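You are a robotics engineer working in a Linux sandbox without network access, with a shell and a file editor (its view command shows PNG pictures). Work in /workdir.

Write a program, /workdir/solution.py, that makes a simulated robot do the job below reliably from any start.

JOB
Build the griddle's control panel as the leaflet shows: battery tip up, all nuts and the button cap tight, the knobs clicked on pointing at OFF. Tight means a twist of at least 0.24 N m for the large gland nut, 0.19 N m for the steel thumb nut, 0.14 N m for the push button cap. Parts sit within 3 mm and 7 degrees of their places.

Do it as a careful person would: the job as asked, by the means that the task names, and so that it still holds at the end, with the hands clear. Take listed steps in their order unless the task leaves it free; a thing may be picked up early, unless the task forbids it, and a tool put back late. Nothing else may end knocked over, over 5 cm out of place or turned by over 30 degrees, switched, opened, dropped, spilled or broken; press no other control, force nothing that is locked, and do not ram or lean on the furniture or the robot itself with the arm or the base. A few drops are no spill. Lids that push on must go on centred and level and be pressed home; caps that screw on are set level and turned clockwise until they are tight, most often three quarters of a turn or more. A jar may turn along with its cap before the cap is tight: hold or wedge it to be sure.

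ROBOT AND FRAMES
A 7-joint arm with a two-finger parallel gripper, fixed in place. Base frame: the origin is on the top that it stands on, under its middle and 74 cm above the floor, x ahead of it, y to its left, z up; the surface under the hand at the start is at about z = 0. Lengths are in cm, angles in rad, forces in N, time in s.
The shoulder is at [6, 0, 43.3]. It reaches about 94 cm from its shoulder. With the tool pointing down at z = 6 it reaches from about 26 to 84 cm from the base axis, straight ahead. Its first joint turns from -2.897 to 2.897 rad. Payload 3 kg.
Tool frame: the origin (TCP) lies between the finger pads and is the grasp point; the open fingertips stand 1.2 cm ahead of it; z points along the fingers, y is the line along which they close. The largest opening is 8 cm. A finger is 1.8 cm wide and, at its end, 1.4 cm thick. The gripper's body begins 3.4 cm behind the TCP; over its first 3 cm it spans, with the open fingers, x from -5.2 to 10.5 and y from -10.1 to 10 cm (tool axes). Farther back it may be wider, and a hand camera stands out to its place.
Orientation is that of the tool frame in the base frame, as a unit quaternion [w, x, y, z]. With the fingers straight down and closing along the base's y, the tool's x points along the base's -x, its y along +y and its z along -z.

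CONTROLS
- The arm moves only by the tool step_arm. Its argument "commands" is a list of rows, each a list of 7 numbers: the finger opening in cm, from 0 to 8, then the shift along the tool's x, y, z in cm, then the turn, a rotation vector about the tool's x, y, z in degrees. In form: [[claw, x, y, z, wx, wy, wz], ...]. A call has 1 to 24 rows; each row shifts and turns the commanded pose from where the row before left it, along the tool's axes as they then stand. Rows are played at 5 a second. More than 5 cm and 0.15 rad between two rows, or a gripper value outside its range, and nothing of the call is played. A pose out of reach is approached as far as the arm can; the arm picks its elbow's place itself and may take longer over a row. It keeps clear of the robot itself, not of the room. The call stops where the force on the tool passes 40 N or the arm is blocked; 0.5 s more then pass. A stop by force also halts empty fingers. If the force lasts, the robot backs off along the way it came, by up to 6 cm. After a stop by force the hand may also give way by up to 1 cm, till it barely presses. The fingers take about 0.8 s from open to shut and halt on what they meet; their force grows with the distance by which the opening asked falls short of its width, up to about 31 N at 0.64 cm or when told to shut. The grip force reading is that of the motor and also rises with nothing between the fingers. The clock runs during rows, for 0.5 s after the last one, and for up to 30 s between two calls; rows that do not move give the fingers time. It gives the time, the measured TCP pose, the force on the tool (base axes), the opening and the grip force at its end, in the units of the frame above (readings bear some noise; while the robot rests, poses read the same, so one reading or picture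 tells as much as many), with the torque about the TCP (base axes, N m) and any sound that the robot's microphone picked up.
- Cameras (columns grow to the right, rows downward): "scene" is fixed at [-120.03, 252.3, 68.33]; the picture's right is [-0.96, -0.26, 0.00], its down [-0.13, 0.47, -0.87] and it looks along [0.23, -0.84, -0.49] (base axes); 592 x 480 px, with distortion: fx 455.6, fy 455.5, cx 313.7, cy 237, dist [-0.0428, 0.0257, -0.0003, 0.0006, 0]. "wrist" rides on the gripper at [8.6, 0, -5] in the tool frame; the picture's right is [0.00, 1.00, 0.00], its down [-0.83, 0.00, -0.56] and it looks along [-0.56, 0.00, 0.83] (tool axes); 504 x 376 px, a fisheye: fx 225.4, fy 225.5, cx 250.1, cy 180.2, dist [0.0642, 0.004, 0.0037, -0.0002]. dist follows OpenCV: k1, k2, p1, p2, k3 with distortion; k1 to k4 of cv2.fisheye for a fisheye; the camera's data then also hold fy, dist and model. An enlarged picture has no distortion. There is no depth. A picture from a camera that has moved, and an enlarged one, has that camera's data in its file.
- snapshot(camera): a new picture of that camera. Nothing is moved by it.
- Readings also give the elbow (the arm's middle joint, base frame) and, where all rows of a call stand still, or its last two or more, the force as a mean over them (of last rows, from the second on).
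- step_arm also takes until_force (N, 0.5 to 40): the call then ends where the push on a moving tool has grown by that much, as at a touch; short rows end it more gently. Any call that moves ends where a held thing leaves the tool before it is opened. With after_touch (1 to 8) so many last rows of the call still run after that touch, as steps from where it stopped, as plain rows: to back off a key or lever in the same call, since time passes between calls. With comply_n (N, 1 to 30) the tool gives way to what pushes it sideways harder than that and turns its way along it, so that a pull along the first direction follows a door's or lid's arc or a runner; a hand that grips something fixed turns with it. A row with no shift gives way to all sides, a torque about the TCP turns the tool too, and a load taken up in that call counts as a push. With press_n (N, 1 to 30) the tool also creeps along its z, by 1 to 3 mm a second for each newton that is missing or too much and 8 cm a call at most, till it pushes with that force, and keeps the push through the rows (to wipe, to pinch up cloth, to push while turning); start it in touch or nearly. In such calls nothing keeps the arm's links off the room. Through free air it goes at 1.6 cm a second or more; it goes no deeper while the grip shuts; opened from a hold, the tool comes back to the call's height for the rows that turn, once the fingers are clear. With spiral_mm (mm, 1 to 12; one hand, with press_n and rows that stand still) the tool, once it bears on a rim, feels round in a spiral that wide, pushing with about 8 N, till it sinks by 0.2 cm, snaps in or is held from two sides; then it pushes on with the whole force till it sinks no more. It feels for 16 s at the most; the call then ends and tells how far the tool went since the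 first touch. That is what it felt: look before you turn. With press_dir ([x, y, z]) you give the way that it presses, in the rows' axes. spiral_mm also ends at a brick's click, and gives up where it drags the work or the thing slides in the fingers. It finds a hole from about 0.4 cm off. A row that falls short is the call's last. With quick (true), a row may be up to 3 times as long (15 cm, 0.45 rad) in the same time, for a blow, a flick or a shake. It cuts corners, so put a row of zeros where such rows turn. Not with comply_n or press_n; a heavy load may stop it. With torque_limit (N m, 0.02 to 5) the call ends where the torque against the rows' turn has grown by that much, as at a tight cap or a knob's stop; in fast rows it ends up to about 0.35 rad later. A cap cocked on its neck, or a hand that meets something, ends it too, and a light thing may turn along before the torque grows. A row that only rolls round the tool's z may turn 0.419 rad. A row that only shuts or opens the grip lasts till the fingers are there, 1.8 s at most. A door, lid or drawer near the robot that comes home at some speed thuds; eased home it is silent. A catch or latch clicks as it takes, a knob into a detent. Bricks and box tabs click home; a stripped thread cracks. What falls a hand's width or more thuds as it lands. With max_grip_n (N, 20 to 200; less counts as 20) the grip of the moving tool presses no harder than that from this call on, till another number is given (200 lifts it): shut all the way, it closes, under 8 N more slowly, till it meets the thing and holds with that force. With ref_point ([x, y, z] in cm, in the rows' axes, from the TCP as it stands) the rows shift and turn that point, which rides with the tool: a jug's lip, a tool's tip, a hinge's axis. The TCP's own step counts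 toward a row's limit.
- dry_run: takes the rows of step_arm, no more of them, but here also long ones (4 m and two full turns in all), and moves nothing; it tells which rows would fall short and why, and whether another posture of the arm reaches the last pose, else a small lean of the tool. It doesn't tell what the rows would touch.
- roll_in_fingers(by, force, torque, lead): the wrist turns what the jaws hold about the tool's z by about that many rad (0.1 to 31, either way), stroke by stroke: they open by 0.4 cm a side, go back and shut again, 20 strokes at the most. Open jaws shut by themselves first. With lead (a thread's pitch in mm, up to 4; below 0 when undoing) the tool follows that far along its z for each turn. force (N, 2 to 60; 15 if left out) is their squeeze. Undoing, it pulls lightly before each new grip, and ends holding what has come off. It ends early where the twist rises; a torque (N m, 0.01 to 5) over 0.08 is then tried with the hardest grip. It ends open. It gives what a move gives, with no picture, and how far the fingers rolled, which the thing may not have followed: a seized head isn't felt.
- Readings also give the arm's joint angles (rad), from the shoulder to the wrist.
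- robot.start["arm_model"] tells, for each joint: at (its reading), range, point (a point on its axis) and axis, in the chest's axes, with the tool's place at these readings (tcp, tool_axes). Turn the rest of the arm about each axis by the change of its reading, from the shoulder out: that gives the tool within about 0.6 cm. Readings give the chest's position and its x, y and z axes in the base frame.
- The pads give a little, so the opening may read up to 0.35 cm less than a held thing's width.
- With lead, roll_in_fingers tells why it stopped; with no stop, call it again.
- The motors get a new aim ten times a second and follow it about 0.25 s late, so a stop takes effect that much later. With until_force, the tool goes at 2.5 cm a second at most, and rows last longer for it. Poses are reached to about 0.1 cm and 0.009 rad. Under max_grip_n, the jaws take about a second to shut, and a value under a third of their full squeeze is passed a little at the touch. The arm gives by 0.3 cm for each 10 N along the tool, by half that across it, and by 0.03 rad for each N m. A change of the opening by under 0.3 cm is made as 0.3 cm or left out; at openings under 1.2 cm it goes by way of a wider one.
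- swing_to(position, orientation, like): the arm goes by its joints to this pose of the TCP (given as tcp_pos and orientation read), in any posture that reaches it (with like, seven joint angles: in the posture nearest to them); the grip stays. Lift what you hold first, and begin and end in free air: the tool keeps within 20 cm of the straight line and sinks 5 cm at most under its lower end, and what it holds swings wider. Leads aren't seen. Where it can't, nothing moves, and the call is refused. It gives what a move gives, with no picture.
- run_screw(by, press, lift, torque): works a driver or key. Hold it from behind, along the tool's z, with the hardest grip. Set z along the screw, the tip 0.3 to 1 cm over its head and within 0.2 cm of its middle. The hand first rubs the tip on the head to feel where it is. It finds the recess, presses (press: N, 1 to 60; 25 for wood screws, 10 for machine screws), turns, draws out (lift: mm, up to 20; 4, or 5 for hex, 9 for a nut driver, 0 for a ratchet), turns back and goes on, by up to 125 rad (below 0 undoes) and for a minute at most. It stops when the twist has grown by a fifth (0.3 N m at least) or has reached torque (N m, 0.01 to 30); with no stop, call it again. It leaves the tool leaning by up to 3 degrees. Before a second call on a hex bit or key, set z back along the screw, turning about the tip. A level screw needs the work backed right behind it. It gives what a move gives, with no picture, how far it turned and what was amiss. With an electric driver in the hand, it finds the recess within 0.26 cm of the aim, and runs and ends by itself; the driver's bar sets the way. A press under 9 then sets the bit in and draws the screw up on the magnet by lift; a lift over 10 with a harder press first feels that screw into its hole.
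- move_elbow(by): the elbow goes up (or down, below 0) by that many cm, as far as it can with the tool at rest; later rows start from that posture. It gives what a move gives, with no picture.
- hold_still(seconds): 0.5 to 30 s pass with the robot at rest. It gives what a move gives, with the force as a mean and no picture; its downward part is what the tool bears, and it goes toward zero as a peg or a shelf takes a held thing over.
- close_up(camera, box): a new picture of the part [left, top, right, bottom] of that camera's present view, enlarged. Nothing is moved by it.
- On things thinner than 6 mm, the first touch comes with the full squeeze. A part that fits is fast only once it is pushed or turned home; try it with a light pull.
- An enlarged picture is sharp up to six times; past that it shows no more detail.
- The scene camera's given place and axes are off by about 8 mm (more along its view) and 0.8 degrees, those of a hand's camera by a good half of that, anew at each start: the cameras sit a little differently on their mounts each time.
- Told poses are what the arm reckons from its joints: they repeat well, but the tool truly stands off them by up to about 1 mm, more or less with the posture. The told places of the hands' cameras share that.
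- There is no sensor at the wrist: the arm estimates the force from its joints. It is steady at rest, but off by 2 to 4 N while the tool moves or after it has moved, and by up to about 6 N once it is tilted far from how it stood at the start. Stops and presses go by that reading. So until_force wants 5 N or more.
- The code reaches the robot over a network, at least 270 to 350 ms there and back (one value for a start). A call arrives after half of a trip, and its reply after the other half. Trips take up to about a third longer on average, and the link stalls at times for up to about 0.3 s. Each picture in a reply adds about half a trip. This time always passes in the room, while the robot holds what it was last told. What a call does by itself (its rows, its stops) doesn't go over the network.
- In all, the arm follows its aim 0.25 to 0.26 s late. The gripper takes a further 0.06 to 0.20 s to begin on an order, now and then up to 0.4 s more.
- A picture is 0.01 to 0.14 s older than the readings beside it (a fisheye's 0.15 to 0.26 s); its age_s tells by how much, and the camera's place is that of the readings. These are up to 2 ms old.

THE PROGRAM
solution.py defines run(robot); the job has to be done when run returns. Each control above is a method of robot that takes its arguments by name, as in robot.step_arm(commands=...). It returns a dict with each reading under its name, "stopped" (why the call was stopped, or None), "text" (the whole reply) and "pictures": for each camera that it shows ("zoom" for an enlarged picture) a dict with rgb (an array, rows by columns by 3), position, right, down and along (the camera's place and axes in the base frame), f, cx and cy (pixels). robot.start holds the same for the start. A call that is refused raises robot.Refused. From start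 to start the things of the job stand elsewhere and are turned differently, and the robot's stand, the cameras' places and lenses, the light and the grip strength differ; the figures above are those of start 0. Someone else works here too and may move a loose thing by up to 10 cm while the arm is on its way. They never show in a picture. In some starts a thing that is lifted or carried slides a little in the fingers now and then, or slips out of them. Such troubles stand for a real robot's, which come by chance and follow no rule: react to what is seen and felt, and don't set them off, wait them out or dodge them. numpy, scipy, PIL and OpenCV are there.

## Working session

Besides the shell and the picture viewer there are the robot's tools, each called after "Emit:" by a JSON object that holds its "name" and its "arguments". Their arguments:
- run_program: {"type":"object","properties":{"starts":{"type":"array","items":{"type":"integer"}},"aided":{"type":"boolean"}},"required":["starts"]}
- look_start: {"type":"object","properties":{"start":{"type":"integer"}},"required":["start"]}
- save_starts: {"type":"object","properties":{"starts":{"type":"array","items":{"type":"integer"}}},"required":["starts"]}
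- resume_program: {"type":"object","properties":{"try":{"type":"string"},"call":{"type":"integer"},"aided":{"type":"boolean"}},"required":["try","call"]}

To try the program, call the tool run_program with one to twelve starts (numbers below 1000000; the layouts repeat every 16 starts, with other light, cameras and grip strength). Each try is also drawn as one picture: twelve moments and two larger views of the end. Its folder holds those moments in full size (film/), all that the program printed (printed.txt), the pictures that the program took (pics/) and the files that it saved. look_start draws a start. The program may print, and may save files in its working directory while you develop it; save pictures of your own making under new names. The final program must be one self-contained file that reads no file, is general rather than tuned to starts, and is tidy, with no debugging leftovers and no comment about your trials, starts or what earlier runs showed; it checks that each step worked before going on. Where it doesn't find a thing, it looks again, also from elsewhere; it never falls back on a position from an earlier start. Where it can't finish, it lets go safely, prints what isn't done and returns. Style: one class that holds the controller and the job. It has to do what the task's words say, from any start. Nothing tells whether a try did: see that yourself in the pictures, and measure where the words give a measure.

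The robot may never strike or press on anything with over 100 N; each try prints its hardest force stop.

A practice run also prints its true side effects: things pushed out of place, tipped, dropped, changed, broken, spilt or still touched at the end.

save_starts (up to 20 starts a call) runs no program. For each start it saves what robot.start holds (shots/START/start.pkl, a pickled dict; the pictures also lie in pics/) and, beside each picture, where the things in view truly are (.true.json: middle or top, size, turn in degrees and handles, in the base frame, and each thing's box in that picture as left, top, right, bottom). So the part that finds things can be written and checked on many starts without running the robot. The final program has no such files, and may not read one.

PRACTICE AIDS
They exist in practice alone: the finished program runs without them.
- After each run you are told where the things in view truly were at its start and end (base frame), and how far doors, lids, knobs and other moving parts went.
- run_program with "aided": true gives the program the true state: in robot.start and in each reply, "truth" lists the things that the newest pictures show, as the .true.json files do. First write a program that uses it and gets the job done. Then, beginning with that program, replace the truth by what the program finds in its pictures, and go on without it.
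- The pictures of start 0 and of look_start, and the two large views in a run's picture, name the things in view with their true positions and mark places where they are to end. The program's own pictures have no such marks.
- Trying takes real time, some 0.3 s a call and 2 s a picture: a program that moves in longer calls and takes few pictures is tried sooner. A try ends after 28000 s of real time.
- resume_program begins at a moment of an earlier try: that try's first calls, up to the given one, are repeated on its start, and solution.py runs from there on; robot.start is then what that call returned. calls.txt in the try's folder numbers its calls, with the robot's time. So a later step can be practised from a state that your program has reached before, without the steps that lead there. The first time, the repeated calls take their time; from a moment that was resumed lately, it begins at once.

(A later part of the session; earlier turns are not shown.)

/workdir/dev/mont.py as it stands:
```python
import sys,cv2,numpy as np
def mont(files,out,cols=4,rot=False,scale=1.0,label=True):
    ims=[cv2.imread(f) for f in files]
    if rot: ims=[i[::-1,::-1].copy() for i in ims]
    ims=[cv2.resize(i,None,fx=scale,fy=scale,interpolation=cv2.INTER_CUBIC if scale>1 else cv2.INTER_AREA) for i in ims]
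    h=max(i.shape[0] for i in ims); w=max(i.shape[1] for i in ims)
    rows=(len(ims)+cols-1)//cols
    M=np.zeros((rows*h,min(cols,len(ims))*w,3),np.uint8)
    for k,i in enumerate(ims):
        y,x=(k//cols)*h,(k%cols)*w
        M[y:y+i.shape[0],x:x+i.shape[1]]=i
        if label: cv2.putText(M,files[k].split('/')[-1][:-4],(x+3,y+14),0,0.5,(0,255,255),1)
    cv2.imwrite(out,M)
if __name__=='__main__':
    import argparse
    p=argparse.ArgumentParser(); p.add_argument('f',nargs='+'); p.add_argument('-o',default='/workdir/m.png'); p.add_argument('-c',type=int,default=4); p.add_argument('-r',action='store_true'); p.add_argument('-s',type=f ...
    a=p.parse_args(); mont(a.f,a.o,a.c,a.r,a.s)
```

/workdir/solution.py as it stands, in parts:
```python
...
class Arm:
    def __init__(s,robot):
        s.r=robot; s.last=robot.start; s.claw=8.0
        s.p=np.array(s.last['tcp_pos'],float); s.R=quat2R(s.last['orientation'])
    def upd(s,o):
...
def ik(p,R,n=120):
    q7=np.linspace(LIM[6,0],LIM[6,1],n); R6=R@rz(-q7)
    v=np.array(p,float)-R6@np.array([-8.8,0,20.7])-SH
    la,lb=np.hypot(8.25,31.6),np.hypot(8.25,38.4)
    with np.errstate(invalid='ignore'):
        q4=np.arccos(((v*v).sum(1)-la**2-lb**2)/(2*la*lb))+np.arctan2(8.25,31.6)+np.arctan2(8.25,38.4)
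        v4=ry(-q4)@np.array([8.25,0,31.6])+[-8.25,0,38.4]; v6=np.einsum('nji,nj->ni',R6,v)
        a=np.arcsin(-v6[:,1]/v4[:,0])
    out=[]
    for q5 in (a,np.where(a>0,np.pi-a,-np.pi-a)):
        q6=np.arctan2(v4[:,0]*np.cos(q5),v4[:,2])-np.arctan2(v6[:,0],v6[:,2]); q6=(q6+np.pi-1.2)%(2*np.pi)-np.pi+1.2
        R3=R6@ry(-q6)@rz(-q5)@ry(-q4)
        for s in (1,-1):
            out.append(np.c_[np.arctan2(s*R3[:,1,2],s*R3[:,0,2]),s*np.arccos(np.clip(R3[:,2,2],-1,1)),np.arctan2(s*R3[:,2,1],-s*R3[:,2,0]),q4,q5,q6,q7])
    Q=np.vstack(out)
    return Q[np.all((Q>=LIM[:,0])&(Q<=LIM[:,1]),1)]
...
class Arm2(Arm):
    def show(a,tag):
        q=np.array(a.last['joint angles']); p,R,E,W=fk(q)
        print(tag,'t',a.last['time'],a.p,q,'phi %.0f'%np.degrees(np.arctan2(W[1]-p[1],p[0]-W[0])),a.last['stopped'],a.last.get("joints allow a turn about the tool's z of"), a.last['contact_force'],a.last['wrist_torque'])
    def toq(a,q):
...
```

View /workdir/m.png

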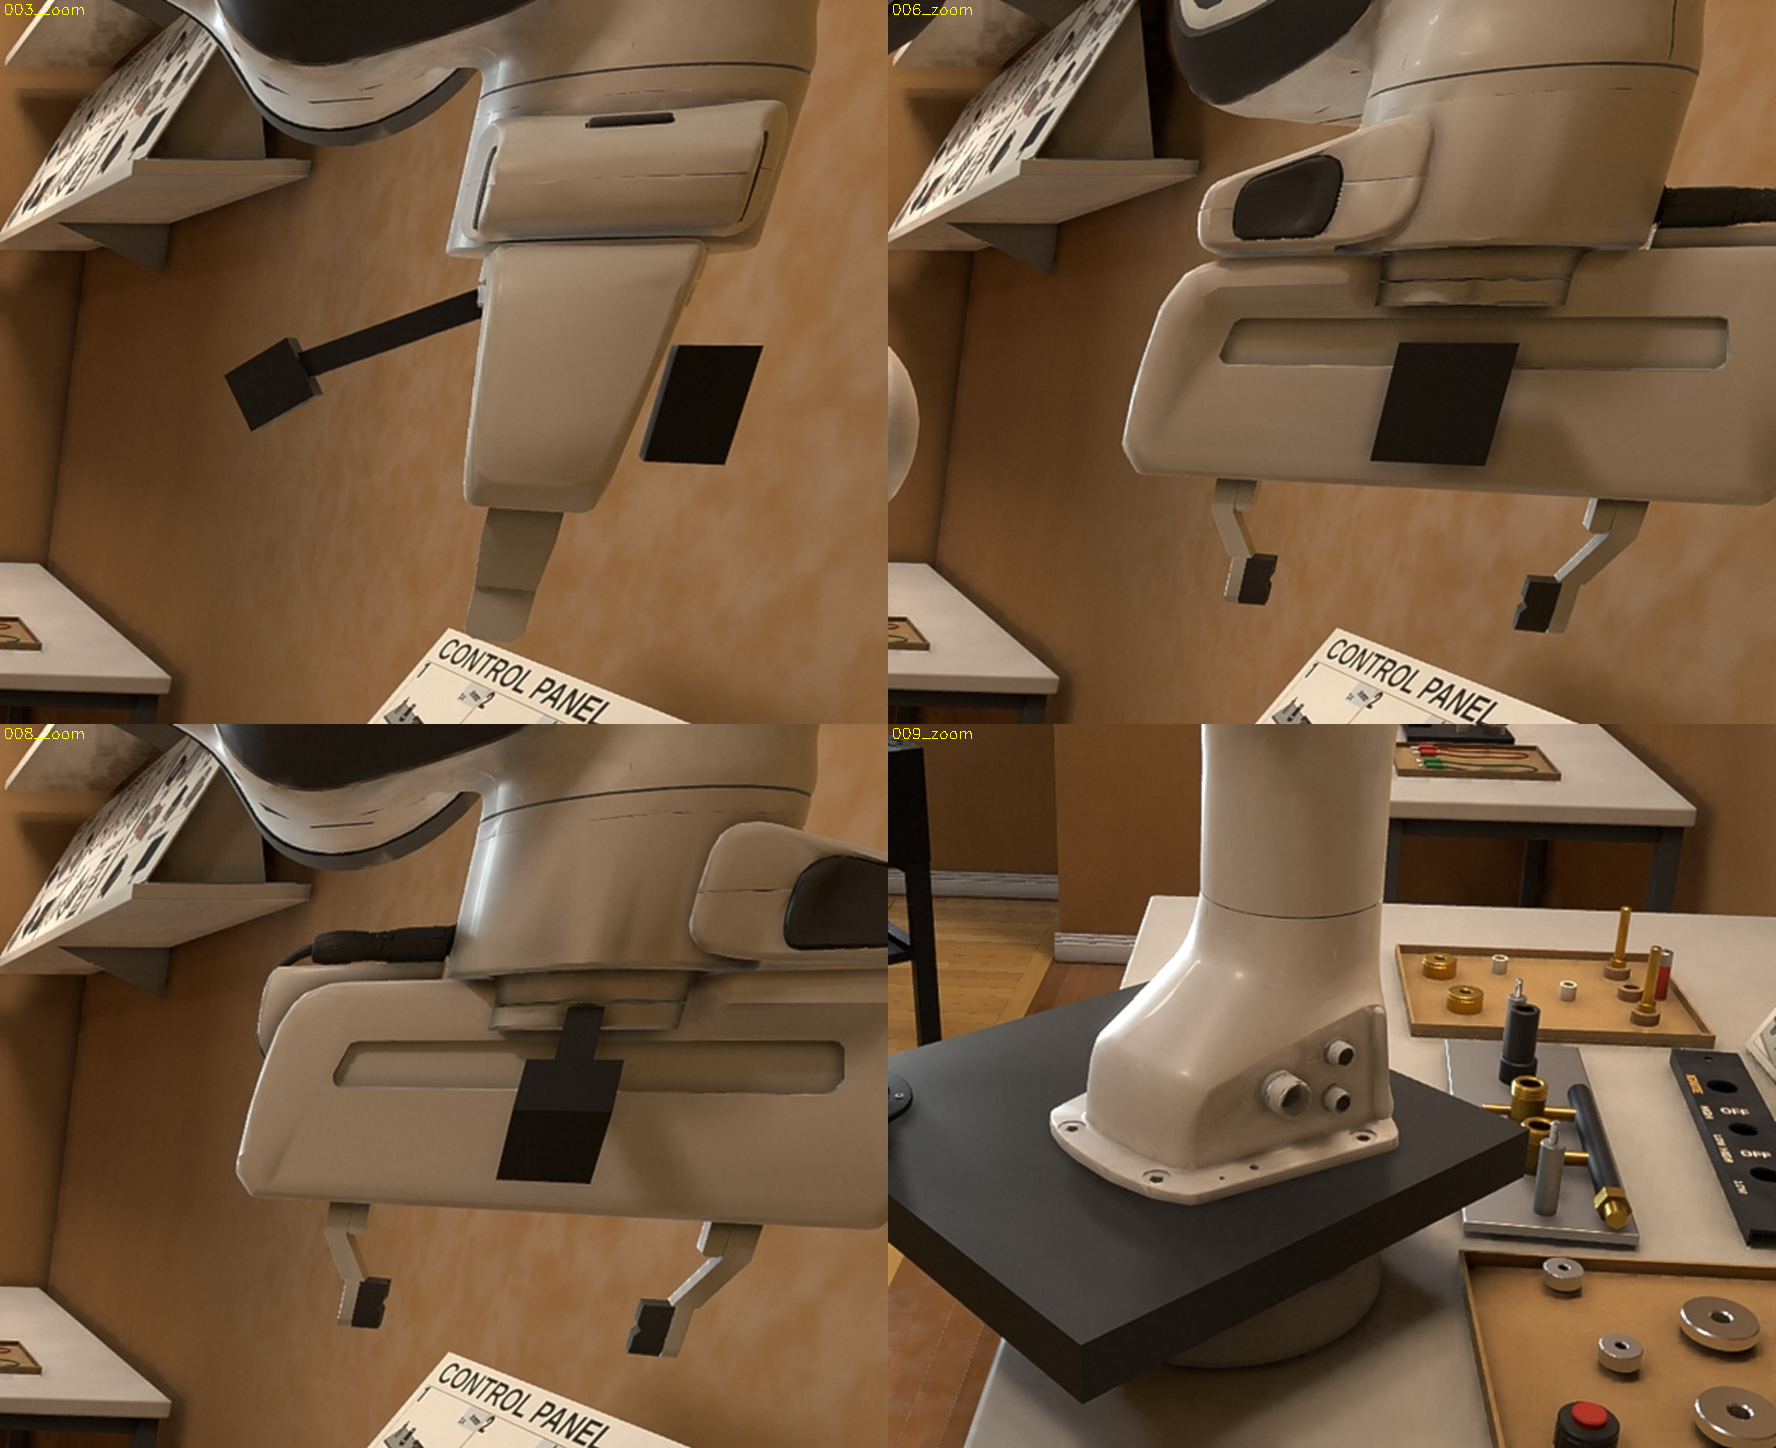

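```bash
cd /workdir; cat > t.py <<'E'
import sys; sys.path.insert(0,'dev')
from base import *
np.set_printoptions(precision=2,suppress=True,linewidth=200)
def ray(f,u,v):
    c=json.load(open(f)); d=np.array(c['right'])*(u-c['cx'])/c['f']+np.array(c['down'])*(v-c['cy'])/c['f']+c['along']; return np.array(c['position']),d
P='runs/008_start3/pics/'
def tool(f,p,R,u,v,ax,val):
    o,d=ray(P+f,u/1.5,v/1.5); o=R.T@(o-p); d=R.T@d
    return o+d*(val-o[ax])/d[ax]
p=np.array([4.96,-38,39.97]); R=np.array([[-0.294,0.956,0.006],[0.956,0.294,0.002],[0,0.006,-1]])
f='003_zoom.json'
for n,u,v,y in (('tipL',465,637,-5.4),('tipR',522,640,-5.4),('fing',487,508,-6.6),('fing',563,513,-6.6),('bodyLL',465,495,-10),('bodyLR',597,508,-10),('bodyUL',492,245,-10),('bodyUR',705,245,-10),('box',645,460,-1.6),('box',725,464,-1.6),('box',763,346,-1.6),('box',678,346,-1.6),('cam',225,375,-1.1),('cam',252,431,-1.1),('cam',315,397,-1.1),('cam',290,338,-1.1),('stalk',478,305,0),('fl',447,250,0),('fl',757,245,0),('fl',812,70,0),('fl',480,110,0),('l6',330,145,0)):
    print(n,tool(f,p,R,u,v,1,y))
p=np.array([4.95,-38.01,39.97]); R=np.array([[0.955,0.296,0],[0.296,-0.955,0],[0,0,-1]])
f='006_zoom.json'
for n,u,v,y in (('padLi',1268,603,0),('padLo',1225,601,0),('padLt',1276,555,-.9),('knee',1212,508,0),('kneei',1252,505,0),('root',1218,480,0),('padRi',1515,630,-.9),('padRo',1565,633,0),('padRt',1526,576,-.9),('kn',1647,505,0),('kni',1585,520,0),('body',1123,445,0),('body',1135,472,0),('body',1200,262,0),('box',1370,460,-5.2),('box',1485,465,-5.2),('box',1519,343,-5.2),('pilot',1198,235,0),('pilot',1210,185,0)):
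    print(n,tool(f,p,R,u-888,v,0,y))
E
python3 t.py
```

```text
tipL [ 0.41 -5.4   1.91]
tipR [-1.27 -5.4   1.82]
fing [ 0.69 -6.6  -2.53]
fing [-1.43 -6.6  -2.51]
bodyLL [  1.3  -10.    -3.24]
bodyLR [ -2.13 -10.    -3.07]
bodyUL [  2.12 -10.   -10.09]
bodyUR [ -2.88 -10.    -9.94]
box [-3.47 -1.6  -3.82]
box [-5.65 -1.6  -3.79]
box [-5.66 -1.6  -7.36]
box [-3.46 -1.6  -7.35]
cam [10.53 -1.1  -6.27]
cam [ 9.21 -1.1  -4.28]
cam [ 7.19 -1.1  -5.55]
cam [ 8.43 -1.1  -7.58]
stalk [ 2.58  0.   -8.65]
fl [  3.93   0.   -10.43]
fl [ -4.85   0.   -10.31]
fl [ -4.88  -0.   -15.07]
fl [  3.86   0.   -14.68]
l6 [  8.4    0.   -13.94]
padLi [-0.   -3.6   1.96]
padLo [-0.   -5.13  2.04]
padLt [-0.9  -3.63 -0.  ]
knee [ 0.   -6.26 -1.47]
kneei [-0.   -4.88 -1.67]
root [ 0.   -6.25 -2.52]
padRi [-0.9   4.42  1.96]
padRo [0.   5.96 2.06]
padRt [-0.9   4.27  0.08]
kn [ 0.    7.07 -2.41]
kni [ 0.    5.52 -1.81]
body [ 0.   -9.94 -3.66]
body [ 0.   -9.32 -2.67]
body [  0.    -8.31 -10.17]
box [-5.2  -1.21 -3.86]
box [-5.2   2.01 -3.85]
box [-5.2   2.01 -7.44]
pilot [  0.    -8.54 -11.07]
pilot [  0.    -8.43 -12.68]
```

```bash
cd /workdir; mkdir -p src; cat > src/a_head.py <<'E'
"""Builds the griddle's control panel with one arm and its wrist camera.

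Lengths are in cm, angles in rad, forces in N and torques in N m. A pose is a pair of
position and rotation matrix in the base frame.
"""
from collections import namedtuple

import cv2
import numpy as np
from scipy.optimize import least_squares
from scipy.spatial.transform import Rotation

UP = np.array([0.0, 0.0, 1.0])

# The arm, with all joints at zero: shoulder, then the steps to elbow, wrist and TCP.
SHOULDER = np.array([6.0, 0.0, 43.3])
UPPER_ARM = np.array([8.25, 0.0, 31.6])
FOREARM = np.array([-8.25, 0.0, 38.4])
WRIST_TO_TCP = np.array([-8.8, 0.0, 20.7])
FINGER_TIP = 1.2

# A solid is an upright box with rounded sides (a cylinder where it is all rounding).
Solid = namedtuple("Solid", "centre half radius axes", defaults=(0.0, np.eye(3)))
STAND = (
    Solid((-5.0, 4.35, 8.35), (19.9, 17.7, 2.0)),
    Solid((0.0, 0.0, 3.0), (0.0, 0.0, 4.0), 13.0),
    Solid((6.0, 0.0, 30.0), (0.0, 0.0, 20.0), 10.2),
)
TABLE = Solid((0.0, 0.0, -50.0), (200.0, 200.0, 50.0))
CLUTTER_TOP = 9.6


def rot_z(angle):
    c, s = np.cos(angle), np.sin(angle)
    o = np.zeros_like(c)
    return np.stack([c, -s, o, s, c, o, o, o, o + 1], -1).reshape(np.shape(angle) + (3, 3))


def rot_y(angle):
    c, s = np.cos(angle), np.sin(angle)
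    o = np.zeros_like(c)
    return np.stack([c, o, s, o, o + 1, o, -s, o, c], -1).reshape(np.shape(angle) + (3, 3))


def tool_down(yaw, lean=0.0):
    """Tool axes with the fingers down, the camera looking towards yaw; lean lowers it."""
    return rot_z(yaw) @ rot_y(np.pi - lean)


def unit(v):
    return v / (np.linalg.norm(v, axis=-1, keepdims=True) + 1e-12)


def wrap(angle):
    return (angle + np.pi) % (2 * np.pi) - np.pi


def box_points(low, high, step):
    """Points on the surface of a box."""
    axes = [np.linspace(a, b, int(np.ceil((b - a) / step)) + 1) for a, b in zip(low, high)]
    grid = np.stack(np.meshgrid(*axes), -1).reshape(-1, 3)
    return grid[np.any(np.isclose(grid, low) | np.isclose(grid, high), axis=1)]


def distance_to(solid, points):
    """Signed distance of points from a solid."""
    d = np.abs((points - solid.centre) @ solid.axes) - solid.half
    side = np.hypot(np.maximum(d[..., 0], 0), np.maximum(d[..., 1], 0)) - solid.radius
    side = side + np.minimum(np.maximum(d[..., 0], d[..., 1]), 0)
    return (np.hypot(np.maximum(side, 0), np.maximum(d[..., 2], 0))
            + np.minimum(np.maximum(side, d[..., 2]), 0))

E
cat > src/c_motion.py <<'E'
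    # ------------------------------------------------------------------ kinematics

    @staticmethod
    def forward(q):
        """TCP, tool axes, elbow and wrist for joint angles (last axis)."""
        upper = rot_z(q[..., 0]) @ rot_y(q[..., 1]) @ rot_z(q[..., 2])
        fore = upper @ rot_y(q[..., 3])
        hand = fore @ rot_z(q[..., 4]) @ rot_y(q[..., 5])
        elbow = SHOULDER + upper @ UPPER_ARM
        wrist = elbow + fore @ FOREARM
        return wrist + hand @ WRIST_TO_TCP, hand @ rot_z(q[..., 6]), elbow, wrist

    def postures(self, pos, rot):
        """The elbow-up joint angles that reach a pose, sampled along the last joint."""
        q7 = np.linspace(*self.limits[6], 200)
        hand = rot @ rot_z(-q7)
        reach = pos - hand @ WRIST_TO_TCP - SHOULDER
        a, b = np.linalg.norm(UPPER_ARM), np.linalg.norm(FOREARM)
        kink = np.arctan2(UPPER_ARM[0], UPPER_ARM[2]) - np.arctan2(FOREARM[0], FOREARM[2])
        local = np.einsum("nji,nj->ni", hand, reach)
        with np.errstate(invalid="ignore"):
            q4 = np.arccos(((reach ** 2).sum(1) - a * a - b * b) / (2 * a * b)) + kink
            bent = rot_y(-q4) @ UPPER_ARM + FOREARM
            roll = np.arcsin(-local[:, 1] / bent[:, 0])
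        found = []
        for q5 in (roll, wrap(np.pi - roll)):
            q6 = wrap(np.arctan2(bent[:, 0] * np.cos(q5), bent[:, 2])
                      - np.arctan2(local[:, 0], local[:, 2]))
            upper = hand @ rot_y(-q6) @ rot_z(-q5) @ rot_y(-q4)
            for s in (1, -1):
                found.append(np.c_[np.arctan2(s * upper[:, 1, 2], s * upper[:, 0, 2]),
                                   s * np.arccos(np.clip(upper[:, 2, 2], -1, 1)),
                                   np.arctan2(s * upper[:, 2, 1], -s * upper[:, 2, 0]),
                                   q4, q5, q6, q7])
        q = np.vstack(found)
        return q[(self.joint_room(q) > 0) & (np.abs(q[:, 2]) < 1.5)]

    def joint_room(self, q):
        return np.minimum(q - self.limits[:, 0], self.limits[:, 1] - q).min(-1)

    def posture_for(self, poses):
        """The cost and joint angles of the best posture to begin a run of poses in."""
        first = self.postures(*poses[0])
        q, room, strain = first, self.joint_room(first), 0.0
        for pose in poses[1:]:
            options = self.postures(*pose)
            if not len(options) or not len(first):
                return np.inf, None
            gaps = np.linalg.norm(q[:, None] - options[None], axis=2)
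            q, strain = options[gaps.argmin(1)], np.maximum(strain, gaps.min(1))
            room = np.minimum(room, self.joint_room(q))
        if not len(first):
            return np.inf, None
        cost = (6.0 * np.maximum(0.3 - room, 0) + 0.4 * np.abs(first[:, 2])
                + 2.0 * np.maximum(strain - 0.5, 0)
                + 0.12 * np.linalg.norm(first - self.joints, axis=1))
        cost[(room < 0.04) | (strain > 1.2)] = np.inf
        return cost.min(), first[cost.argmin()]

    # ------------------------------------------------------------------ clearance

    @staticmethod
    def hand_points(width, step):
        """Points on the hand and its camera, in tool axes."""
        h = width / 2
        boxes = [((-2.0, -10.3, -6.5), (2.0, 10.3, -3.4)), ((-3.0, -10.3, -11.0), (3.0, 10.3, -6.5)),
                 ((-5.2, -1.6, -8.1), (-3.0, 1.6, -4.5)), ((7.6, -1.2, -8.3), (10.9, 1.2, -5.0)),
                 ((3.0, -0.5, -9.8), (7.6, 0.5, -7.0))]
        for low, high in (((-0.9, h, -0.7), (0.9, h + 1.5, FINGER_TIP)),
                          ((-1.05, h + 0.8, -3.4), (1.05, h + 2.7, -0.7))):
            boxes += [(low, high), ((low[0], -high[1], low[2]), (high[0], -low[1], high[2]))]
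        turn = np.arange(0, 2 * np.pi, step / 4.5)
        flange = [np.c_[4.5 * np.cos(turn), 4.5 * np.sin(turn), np.full(len(turn), z)]
                  for z in (-11.0, -15.0, -21.0, -27.0)]
        return np.vstack([box_points(low, high, step) for low, high in boxes] + flange)

    @staticmethod
    def clearance(pos, rot, points, solids):
        """The least distance between tool-fixed points and solids, for one pose or many."""
        world = np.asarray(pos)[..., None, :] + points @ np.swapaxes(rot, -1, -2)
        flat = world.reshape(-1, 3)
        middle = (flat.min(0) + flat.max(0)) / 2
        spread = np.linalg.norm(flat.max(0) - middle)
        least = np.full(world.shape[:-2], 3.0)
        for solid in solids:
            if distance_to(solid, middle) < spread + 3.0:
                least = np.minimum(least, distance_to(solid, world).min(-1))
        return least

    def air_room(self, pos, rot):
        """The clearance of the hand and its load when all that lies on the table is a block."""
        points = np.vstack([self.hand_points(self.width, 2.0), self.load_points()])
        clutter = Solid((0.0, 0.0, 0.0), (200.0, 200.0, CLUTTER_TOP))
        return self.clearance(pos, rot, points, [clutter, *STAND, *self.leaflet_solids(1.0)])

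    def joint_path(self, start, end):
        count = int(np.abs(end - start).max() / 0.06) + 3
        return start + np.linspace(0, 1, count)[:, None] * (end - start)

    def path_is_clear(self, start, end):
        pos, rot, elbow, wrist = self.forward(self.joint_path(start, end))
        if pos[:, 2].min() < min(CLUTTER_TOP + FINGER_TIP, pos[0, 2] - 0.1, pos[-1, 2] - 0.1):
            return False
        if rot[:, 2, 2].max() > min(-0.6, rot[0, 2, 2], rot[-1, 2, 2]) + 0.3:
            return False
        room = self.air_room(pos, rot)
        arm = np.vstack([wrist, (2 * wrist + elbow) / 3])
        return (room.min() > min(0.3, room[0] - 0.05, room[-1] - 0.05)
                and all(distance_to(s, arm).min() > 9.0 for s in self.leaflet_solids(0.0)))

    def routes(self, goal):
        """Clear ways to a posture as lists of postures, straight or by way of higher poses."""
        start = self.joints
        if self.path_is_clear(start, goal):
            yield [goal]
        for rise in (3.0, 7.0, 13.0, 20.0):
            for shares in ((0.5,), (0.33, 0.67), (0.0, 0.25, 0.5, 0.75, 1.0)):
                for out in (0.0, 6.0, -6.0):
                    way = [self.raised(start, goal, s, rise, out) for s in shares] + [goal]
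                    if all(self.path_is_clear(a, b) for a, b in zip([start] + way, way)):
                        yield way

    def raised(self, start, goal, share, rise, out):
        """A posture part of the way from start to goal, with the TCP moved up and outwards."""
        q = start + share * (goal - start)
        ends, here = self.forward(np.array([start, goal]))[0], self.forward(q)[0]
        aim = here + out * unit((here - SHOULDER) * (1, 1, 0))
        aim[2] = (1 - share) * ends[0, 2] + share * ends[1, 2] + rise
        for _ in range(6):
            pos = self.forward(q + np.vstack([np.zeros(7), 1e-4 * np.eye(7)]))[0]
            slope = (pos[1:] - pos[0]).T / 1e-4
            q = q + slope.T @ np.linalg.solve(slope @ slope.T + 20.0 * np.eye(3), aim - pos[0])
            q = np.clip(q, self.limits[:, 0] + 0.05, self.limits[:, 1] - 0.05)
        return q

    # ------------------------------------------------------------------ motion

    def note(self, reply):
        """Takes over the readings of a reply."""
        w, x, y, z = reply["orientation"]
        self.pos = np.array(reply["tcp_pos"], float)
        self.joints = np.array(reply["joint angles"], float)
        self.rot = Rotation.from_quat([x, y, z, w]).as_matrix()
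        self.width = float(reply["width"])
        self.force = np.array(reply["contact_force"], float)
        self.torque = np.array(reply["wrist_torque"], float)
        self.reply = reply
        return reply

    def rows(self, poses, step=4.0, turn=0.13):
        """The rows that lead in straight lines through the poses."""
        rows, (pos, rot) = [], (self.pos, self.rot)
        for goal, goal_rot in poses:
            spin = Rotation.from_matrix(rot.T @ goal_rot).as_rotvec()
            count = int(max(1, np.ceil(np.linalg.norm(goal - pos) / step),
                            np.ceil(np.linalg.norm(spin) / turn)))
            for _ in range(count):
                shift = rot.T @ (goal - pos) / count
                rows.append([float(v) for v in (self.claw, *shift, *np.degrees(spin / count))])
                rot = rot @ Rotation.from_rotvec(spin / count).as_matrix()
            pos, rot = goal, goal_rot
        return rows

    def play(self, rows, **options):
        """Plays rows; tells whether they ran to their end."""
        for i in range(0, len(rows), 24):
            if self.note(self.robot.step_arm(commands=rows[i:i + 24], **options))["stopped"]:
                return False
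        return True

    def move(self, pos, rot=None, step=4.0, **options):
        return self.play(self.rows([(pos, self.rot if rot is None else rot)], step), **options)

    def settle(self, pos, rot, within=0.04):
        """Goes to a pose and corrects what the motors leave over."""
        for _ in range(3):
            spin = Rotation.from_matrix(self.rot.T @ rot).magnitude()
            if np.linalg.norm(self.pos - pos) < within and spin < within / 8:
                break
            self.move(pos, rot)

    def set_claw(self, width, **options):
        self.claw = float(np.clip(width, 0.0, 8.0))
        self.play([[self.claw, 0, 0, 0, 0, 0, 0]], **options)

    def can_reach(self, poses):
        reply = self.robot.dry_run(commands=self.rows(poses, step=60.0, turn=3.0))
        return not reply.get("would fall short")

    def swing(self, goal, depth=0):
        """Goes by the joints to a posture, in halves where the way bows out."""
        pos, rot, _, _ = self.forward(self.joint_path(self.joints, goal))
        bow = np.linalg.norm(np.cross(pos - pos[0], unit(pos[-1] - pos[0])), axis=1).max()
        if bow < 17.0 and pos[:, 2].min() > min(pos[0, 2], pos[-1, 2]) - 4.0:
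            x, y, z, w = Rotation.from_matrix(rot[-1]).as_quat().tolist()
            try:
                self.note(self.robot.swing_to(position=pos[-1].tolist(), orientation=[w, x, y, z],
                                              like=goal.tolist()))
                return np.linalg.norm(self.pos - pos[-1]) < 1.0
            except self.robot.Refused:
                depth += 1
        return (depth < 3 and self.swing((self.joints + goal) / 2, depth + 1)
                and self.swing(goal, depth + 1))

    def travel(self, goal):
        """Goes through free air to a posture; tells whether it got there."""
        for attempt in range(3):
            ways = self.routes(goal)
            for _ in range(attempt):
                next(ways, None)
            way = next(ways, None)
            if way is None:
                break
            if all(self.swing(q) for q in way):
                return True
        return False

    def go_to_best(self, options):
        """Goes to the first pose of the best of (cost, poses) options that the arm can follow.

        Gives that option's poses, or None.
        """
        ranked = []
        for cost, poses in sorted(options, key=lambda option: option[0]):
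            if len(ranked) >= 4 and cost > sorted(r[0] for r in ranked)[3]:
                break
            extra, q = self.posture_for(poses)
            if np.isfinite(extra):
                ranked.append((cost + extra, q, poses))
        for _, q, poses in sorted(ranked, key=lambda option: option[0])[:6]:
            if self.travel(q) and (len(poses) == 1 or self.can_reach(poses[1:] + poses[:1])):
                return poses
        return None

E
cat > dev/stub.py <<'E'

class PanelBuilder:
    def __init__(self, robot):
        self.robot=robot; self.limits=np.array(robot.start['arm_model']['range']); self.claw=8.0
        self.note(robot.start)
    def load_points(self): return np.zeros((0,3))
    def leaflet_solids(self,m): return []
E
cat > dev/survey_main.py <<'E'

import pickle
CAM_P=np.array([8.6,0,-5.0])
_al=np.array([-0.562,0,0.8271]); _al/=np.linalg.norm(_al)
CAM_R=np.array([[0,1,0],np.cross(_al,[0,1,0]),_al]).T
FK=(225.4,225.5,250.1,180.2,[0.0642,0.004,0.0037,-0.0002])
def fish(v):
    v=np.atleast_2d(v); r=np.hypot(v[:,0],v[:,1])+1e-12; th=np.arctan2(r,v[:,2]); k=FK[4]
    d=th*(1+k[0]*th**2+k[1]*th**4+k[2]*th**6+k[3]*th**8)
    return np.c_[FK[2]+FK[0]*d*v[:,0]/r,FK[3]+FK[1]*d*v[:,1]/r]
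def run(robot):
    np.set_printoptions(precision=2,suppress=True,linewidth=200)
    a=PanelBuilder(robot); truth={}; log=[]
    def keep(o,tag):
        for t in o['truth']: truth[(t['name'],tuple(t['centre']))]=t
        for k,p in o['pictures'].items():
            p=dict(p); p['rgb']=cv2.imencode('.png',p['rgb'])[1]
            log.append(dict(tag=tag,pic=p,pos=a.pos,rot=a.rot,joints=a.joints))
    def zoom(P,half,tag):
        c=(a.rot@CAM_R).T@(np.array(P,float)-a.pos-a.rot@CAM_P)
        u=c[:2]/c[2]; h=half/c[2]
        uv=fish(np.array([[u[0]-h,u[1],1],[u[0]+h,u[1],1],[u[0],u[1]-h,1],[u[0],u[1]+h,1]]))
        box=[int(max(0,uv[0,0])),int(max(0,uv[2,1])),int(min(504,uv[1,0]+1)),int(min(376,uv[3,1]+1))]
        keep(robot.close_up(camera='wrist',box=box),tag)
    a.move(np.array([a.pos[0],a.pos[1],45]))
    azs=[0.95,0.15,-0.65,-1.45]
    if a.pos[1]<0: azs=azs[::-1]
    for az in azs:
        p=SHOULDER*[1,1,0]+[40*np.cos(az),40*np.sin(az),46]
        r=a.go_to_best([(0,[(p,tool_down(az,-0.2))])]); 
        if r is None: print('no',az)
        keep(robot.snapshot(camera='wrist'),'wide')
    T=lambda n:[t for t in truth.values() if t['name']==n]
    L=T('control panel leaflet')[0]
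    ly=np.radians(L['yaw'])
    a.leaflet_solids=lambda m:[Solid(np.array(L['centre']),(21+m,16.5+m,0.5+m),0,rot_z(ly)@Rotation.from_rotvec([0.941,0,0]).as_matrix())]
    def above(P,h):
        az=np.arctan2(P[1],P[0]-6); opts=[]
        for yaw in az+np.arange(12)*np.pi/6:
            for lean in (-0.2,-0.4,0):
                R=tool_down(yaw,lean); ray=R@np.array([-np.sin(0.4),0,np.cos(0.4)])
                p=P-ray*h-R@CAM_P
                if a.air_room(p,R)>1: opts.append((abs(lean+0.4)*2,[(p,R)]))
        if a.go_to_best(opts) is None: print('no view',P)
    order=['valve part tray','gas manifold','knob tray']
    if a.pos[1]<0: order=order[::-1]
    for n in order:
        if not T(n): print('missing',n); continue
        P=np.array(T(n)[0]['centre'])*[1,1,0]
        if n=='gas manifold': P=(P+np.array(T('black fascia panel')[0]['centre'])*[1,1,0])/2
        above(P,36); zoom(P,19,n); print(n,a.pos,a.joints)
    for k in sorted(truth): print(k,truth[k]['yaw'])
    pickle.dump(dict(log=log,truth=list(truth.values())),open('survey.pkl','wb'))
E
cat src/a_head.py dev/stub.py src/c_motion.py dev/survey_main.py > solution.py
```

```text
(no output)
```

Emit:
{"name": "run_program", "arguments": {"starts": [0,6], "aided": true}}

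```text
start 0: the program crashed; ended at 12 s after 9 calls; force stops 0; side effects: none; picture: runs/009_start0/film.png
truly, at the start (base frame, cm): gas manifold middle [24.1, 14.9, 4.0], turned -96.0 degrees; black fascia panel middle [37.7, 14.5, 0.7], turned -85.0 degrees; brass valve spindle middle [38.0, 51.0, 4.1], turned -90.0 degrees; white seal bush middle [21.6, 53.7, 1.2], turned -47.0 degrees; chrome bezel middle [27.5, -8.8, 1.2], turned -137.0 degrees; brass valve spindle middle [38.0, 39.0, 4.1], turned -90.0 degrees; white seal bush middle [24.5, 42.9, 1.2], turned -113.0 degrees; chrome bezel middle [32.3, -21.0, 1.2], turned -78.0 degrees; red igniter battery middle [38.0, 45.0, 2.9], turned -90.0 degrees; large gland nut middle [28.0, 51.2, 1.3], turned -85.0 degrees; steel thumb nut middle [21.3, -8.2, 1.2], turned -90.0 degrees; burner knob middle [34.3, -6.1, 1.8], turned -110.0 degrees; large gland nut middle [19.3, 41.4, 1.3], turned -24.0 degrees; burner knob middle [40.6, -23.0, 1.8], turned 11.0 degrees; control panel leaflet middle [55.4, 14.3, 13.3], turned -89.0 degrees; valve part tray middle [29.5, 45.0, 0.8], turned -90.0 degrees
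truly, at the end (base frame, cm): gas manifold middle [24.1, 14.9, 4.0], turned -96.0 degrees; black fascia panel middle [37.7, 14.5, 0.7], turned -85.0 degrees; brass valve spindle middle [38.0, 51.0, 4.1], turned -90.0 degrees; chrome bezel middle [27.5, -8.8, 1.2], turned -137.0 degrees; brass valve spindle middle [38.0, 39.0, 4.1], turned -90.0 degrees; chrome bezel middle [32.3, -21.0, 1.2], turned -78.0 degrees; large gland nut middle [28.0, 51.2, 1.3], turned -85.0 degrees; steel thumb nut middle [21.3, -8.2, 1.2], turned -90.0 degrees; burner knob middle [34.3, -6.1, 1.8], turned -110.0 degrees; large gland nut middle [19.3, 41.4, 1.3], turned -24.0 degrees; steel thumb nut middle [21.2, -14.4, 1.2], turned -90.0 degrees; burner knob middle [40.6, -23.0, 1.8], turned 11.0 degrees; push button cap middle [21.2, -21.1, 1.6], turned -90.0 degrees
Traceback (most recent call last):
  File "solution.py", line 347, in run
    L=T('control panel leaflet')[0]
      ~~~~~~~~~~~~~~~~~~~~~~~~~~^^^
IndexError: list index out of range

start 6: the program crashed; ended at 14 s after 9 calls; force stops 0; side effects: none; picture: runs/009_start6/film.png
truly, at the start (base frame, cm): gas manifold middle [40.5, -23.7, 4.0], turned 179.0 degrees; black fascia panel middle [40.1, -39.2, 0.7], turned 174.0 degrees; brass valve spindle middle [76.0, -38.0, 4.1], turned -180.0 degrees; white seal bush middle [78.7, -15.1, 0.8], turned -17.0 degrees; chrome bezel middle [16.2, -25.4, 1.2], turned -17.0 degrees; brass valve spindle middle [64.0, -38.0, 4.1], turned -180.0 degrees; white seal bush middle [58.0, -37.3, 0.8], turned 2.0 degrees; red igniter battery middle [70.9, -41.3, 2.9], turned -2.0 degrees; large gland nut middle [77.5, -32.1, 1.3], turned -15.0 degrees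; steel thumb nut middle [17.4, -20.2, 1.2], turned 174.0 degrees; large gland nut middle [65.9, -27.2, 1.3], turned 39.0 degrees; camp grill firebox middle [40.8, -20.5, -11.4], turned 180.0 degrees; valve part tray middle [70.0, -29.5, 0.8], turned -180.0 degrees; knob tray middle [10.1, -28.3, 0.7], turned 174.0 degrees; control panel leaflet middle [36.6, -55.7, 13.3], turned -179.0 degrees
truly, at the end (base frame, cm): gas manifold middle [40.5, -23.7, 4.0], turned 179.0 degrees; black fascia panel middle [40.1, -39.2, 0.7], turned 174.0 degrees; brass valve spindle middle [76.0, -38.0, 4.1], turned -180.0 degrees; white seal bush middle [78.7, -15.1, 0.8], turned -17.0 degrees; chrome bezel middle [16.2, -25.4, 1.2], turned -17.0 degrees; brass valve spindle middle [64.0, -38.0, 4.1], turned -180.0 degrees; white seal bush middle [58.0, -37.3, 0.8], turned 2.0 degrees; red igniter battery middle [70.9, -41.3, 2.9], turned -2.0 degrees; large gland nut middle [77.5, -32.1, 1.3], turned -15.0 degrees; steel thumb nut middle [17.4, -20.2, 1.2], turned 174.0 degrees; large gland nut middle [65.9, -27.2, 1.3], turned 39.0 degrees
Traceback (most recent call last):
  File "solution.py", line 347, in run
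    L=T('control panel leaflet')[0]
      ~~~~~~~~~~~~~~~~~~~~~~~~~~^^^
IndexError: list index out of range
```

```bash
cd /workdir; python3 dev/mont.py $(ls runs/009_start0/pics/*wrist.png | tail -4) $(ls runs/009_start6/pics/*wrist.png | tail -4) -c 4; cat runs/009_start0/calls.txt
```

```text
1 1.5 s step_arm
2 3.3 s swing_to
3 3.6 s snapshot
4 6.1 s swing_to
5 6.4 s snapshot
6 8.8 s swing_to
7 9.1 s snapshot
8 11.7 s swing_to
9 12.0 s snapshot
```

View /workdir/m.png

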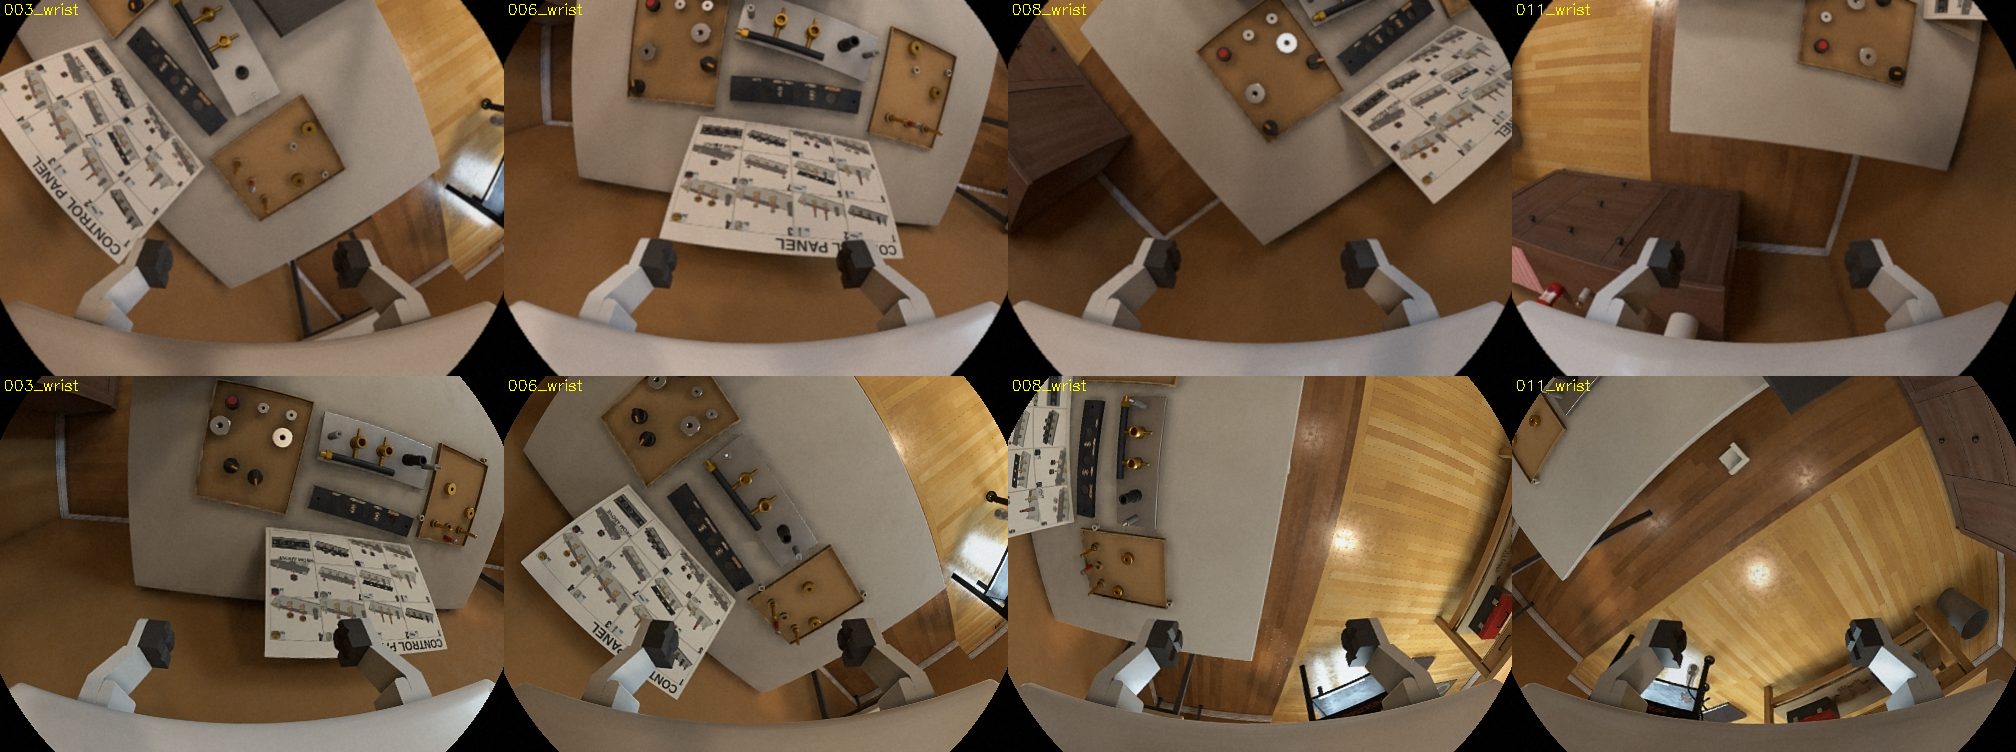

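```bash
cd /workdir; python3 - <<'E'
s=open('dev/survey_main.py').read()
s=s.replace("tool_down(az,-0.2)","tool_down(az,-0.35)")
i=s.index("    T=lambda n")
s=s[:i]+'''    for t in robot.start['truth']: truth[(t['name'],tuple(t['centre']))]=t
    T=lambda n:[t for t in truth.values() if t['name']==n]
    C=lambda n:np.array([t['centre'] for t in T(n)])
    sp=C('brass valve spindle'); ex=unit(sp[0]-sp[1]); Mc=C('gas manifold')[0]
    if ex@(Mc-sp[0])<0: ex=-ex
    ey=np.cross(UP,ex); ly=np.arctan2(ex[1],ex[0])
    Lc=(sp.mean(0)+30*ex+17*ey)*[1,1,0]+[0,0,13.3]
    a.leaflet_solids=lambda m:[Solid(Lc,(23+m,16.5+m,2+m),0,rot_z(ly)@Rotation.from_rotvec([0.941,0,0]).as_matrix())]
    def above(P,h):
        az=np.arctan2(P[1],P[0]-6); opts=[]
        for yaw in az+np.arange(12)*np.pi/6:
            for lean in (-0.2,-0.4,0,0.2):
                R=tool_down(yaw,lean); ray=R@np.array([-np.sin(0.4),0,np.cos(0.4)])
                p=P-ray*h-R@CAM_P
                if a.air_room(p,R)>1: opts.append((abs(lean+0.4)*2,[(p,R)]))
        if a.go_to_best(opts) is None: print('no view',P)
    def hover(P,h):
        az=np.arctan2(P[1],P[0]-6); opts=[]
        for yaw in az+np.arange(12)*np.pi/6:
            for lean in (0,0.3,-0.3,0.5):
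                R=tool_down(yaw,lean); p=P-R[:,2]*h/np.cos(lean)
                if a.air_room(p,R)>0.5: opts.append((abs(lean)*5,[(p,R)]))
        if a.go_to_best(opts) is None: print('no hover',P); return False
        return True
    cen={'valve':(sp.mean(0)-8.5*ey)*[1,1,0],'mid':(Mc+C('black fascia panel')[0])/2*[1,1,0],'knob':(sp.mean(0)-8.5*ey+59*ex)*[1,1,0]}
    order=['valve','mid','knob']
    if a.pos[1]<0: order=order[::-1]
    for n in order:
        P=cen[n]; above(P,36); zoom(P,19,n)
    my=np.radians(T('gas manifold')[0]['yaw']); mx=np.array([np.cos(my),np.sin(my),0])
    V=Mc+1.5*mx
    az=np.arctan2(V[1],V[0]-6)
    for dy,h,dx,dyy in ((0,9,0,0),(1.3,9,0,0),(2.6,9,0,0),(3.9,9,0,0),(2.6,9,5,5),(2.6,9,-3,-5),(2.6,16,0,0),(2.6,16,8,0)):
        R=tool_down(az+dy); p=V+[0,0,h]-R[:,0]*dx+R[:,1]*dyy
        if a.air_room(p,R)>0.3 and a.go_to_best([(0,[(p,R)])]): zoom(V,4,'cal')
        else: print('no cal',dy,h,dx)
    for u,z in ((-13.4,7),(-7,6),(8,4),(13.4,7)):
        P=Mc*[1,1,0]+u*mx+[0,0,z]
        if hover(P,16-z): zoom(P-[0,0,1],4,'man%g'%u)
    P=C('black fascia panel')[0]
    if hover(P,20): zoom(P,17,'fascia')
    parts=[t for t in truth.values() if any(k in t['name'] for k in ('spindle','bush','nut','battery','burner knob','bezel','button cap'))]
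    for t in sorted(parts,key=lambda t:np.array(t['centre'])@ex):
        P=np.array(t['centre']); P[2]=t['foot_top_z'][1]-0.7
        if hover(P,max(8,12.5-P[2])): zoom(t['centre'],max(3.5,t['size'][2]*0.6),t['name']); log[-1]['true']=t
    print(len(parts),'parts')
    pickle.dump(dict(log=log,truth=list(truth.values())),open('survey.pkl','wb'))
'''
open('dev/survey_main.py','w').write(s)
E
cat src/a_head.py dev/stub.py src/c_motion.py dev/survey_main.py > solution.py
```

```text
(no output)
```

Emit:
{"name": "run_program", "arguments": {"starts": [1,6], "aided": true}}

```text
start 1: the program ran to its end; ended at 118 s after 70 calls; force stops 0; side effects: none; picture: runs/010_start1/film.png
truly, at the start (base frame, cm): gas manifold middle [24.1, 25.6, 4.0], turned -80.0 degrees; black fascia panel middle [37.3, 25.0, 0.7], turned -92.0 degrees; brass valve spindle middle [38.0, 61.0, 4.1], turned -90.0 degrees; white seal bush middle [17.7, 55.3, 1.2], turned 140.0 degrees; chrome bezel middle [30.9, -1.4, 1.2], turned -23.0 degrees; brass valve spindle middle [38.0, 49.0, 4.1], turned -90.0 degrees; white seal bush middle [29.1, 46.9, 1.2], turned 44.0 degrees; chrome bezel middle [29.0, -9.5, 1.2], turned -90.0 degrees; red igniter battery middle [38.0, 55.0, 2.9], turned -90.0 degrees; large gland nut middle [22.4, 62.9, 1.3], turned -33.0 degrees; steel thumb nut middle [20.7, 1.5, 1.2], turned -90.0 degrees; burner knob middle [37.7, -0.5, 1.8], turned -90.0 degrees; large gland nut middle [21.9, 47.3, 1.3], turned -30.0 degrees; steel thumb nut middle [20.7, -4.7, 1.2], turned -90.0 degrees; burner knob middle [39.2, -13.5, 1.8], turned 3.0 degrees; push button cap middle [22.5, -13.8, 1.6], turned -161.0 degrees
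truly, at the end (base frame, cm): gas manifold middle [24.1, 25.6, 4.0], turned -80.0 degrees; black fascia panel middle [37.3, 25.0, 0.7], turned -92.0 degrees; brass valve spindle middle [38.0, 61.0, 4.1], turned -90.0 degrees; chrome bezel middle [30.9, -1.4, 1.2], turned -23.0 degrees; brass valve spindle middle [38.0, 49.0, 4.1], turned -90.0 degrees; white seal bush middle [29.1, 46.9, 1.2], turned 44.0 degrees; chrome bezel middle [29.0, -9.5, 1.2], turned -90.0 degrees; red igniter battery middle [38.0, 55.0, 2.9], turned -90.0 degrees; large gland nut middle [22.4, 62.9, 1.3], turned -33.0 degrees; steel thumb nut middle [20.7, 1.5, 1.2], turned -90.0 degrees; burner knob middle [37.7, -0.5, 1.8], turned -90.0 degrees; large gland nut middle [21.9, 47.3, 1.3], turned -30.0 degrees; steel thumb nut middle [20.7, -4.7, 1.2], turned -90.0 degrees; burner knob middle [39.2, -13.5, 1.8], turned 3.0 degrees; push button cap middle [22.5, -13.8, 1.6], turned -161.0 degrees; knob tray middle [29.5, -5.0, 0.7], turned -90.0 degrees
14 parts

start 6: the program ran to its end; ended at 108 s after 71 calls; force stops 0; side effects: none; picture: runs/010_start6/film.png
truly, at the start (base frame, cm): gas manifold middle [40.5, -23.7, 4.0], turned 179.0 degrees; black fascia panel middle [40.1, -39.2, 0.7], turned 174.0 degrees; brass valve spindle middle [76.0, -38.0, 4.1], turned -180.0 degrees; white seal bush middle [78.7, -15.1, 0.8], turned -17.0 degrees; chrome bezel middle [16.2, -25.4, 1.2], turned -17.0 degrees; brass valve spindle middle [64.0, -38.0, 4.1], turned -180.0 degrees; white seal bush middle [58.0, -37.3, 0.8], turned 2.0 degrees; red igniter battery middle [70.9, -41.3, 2.9], turned -2.0 degrees; large gland nut middle [77.5, -32.1, 1.3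], turned -15.0 degrees; steel thumb nut middle [17.4, -20.2, 1.2], turned 174.0 degrees; large gland nut middle [65.9, -27.2, 1.3], turned 39.0 degrees; camp grill firebox middle [40.8, -20.5, -11.4], turned 180.0 degrees; valve part tray middle [70.0, -29.5, 0.8], turned -180.0 degrees; knob tray middle [10.1, -28.3, 0.7], turned 174.0 degrees; control panel leaflet middle [36.6, -55.7, 13.3], turned -179.0 degrees
truly, at the end (base frame, cm): gas manifold middle [40.5, -23.7, 4.0], turned 179.0 degrees; black fascia panel middle [40.1, -39.2, 0.7], turned 174.0 degrees; brass valve spindle middle [76.0, -38.0, 4.1], turned -180.0 degrees; chrome bezel middle [16.2, -25.4, 1.2], turned -17.0 degrees; brass valve spindle middle [64.0, -38.0, 4.1], turned -180.0 degrees; chrome bezel middle [2.5, -24.4, 1.2], turned -105.0 degrees; steel thumb nut middle [17.4, -20.2, 1.2], turned 174.0 degrees; burner knob middle [11.4, -34.9, 1.8], turned 103.0 degrees; large gland nut middle [65.9, -27.2, 1.3], turned 39.0 degrees; steel thumb nut middle [11.3, -19.6, 1.2], turned 174.0 degrees; burner knob middle [5.9, -32.9, 1.8], turned 158.0 degrees; push button cap middle [4.6, -18.9, 1.6], turned 174.0 degrees; knob tray middle [10.1, -28.3, 0.7], turned 174.0 degrees; flame shield middle [8.0, -18.5, -14.1], turned 180.0 degrees; burner tray middle [8.0, -20.5, -14.4], turned 180.0 degrees; burner tube middle [8.0, -12.4, -14.3], turned 180.0 degrees
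14 parts
```

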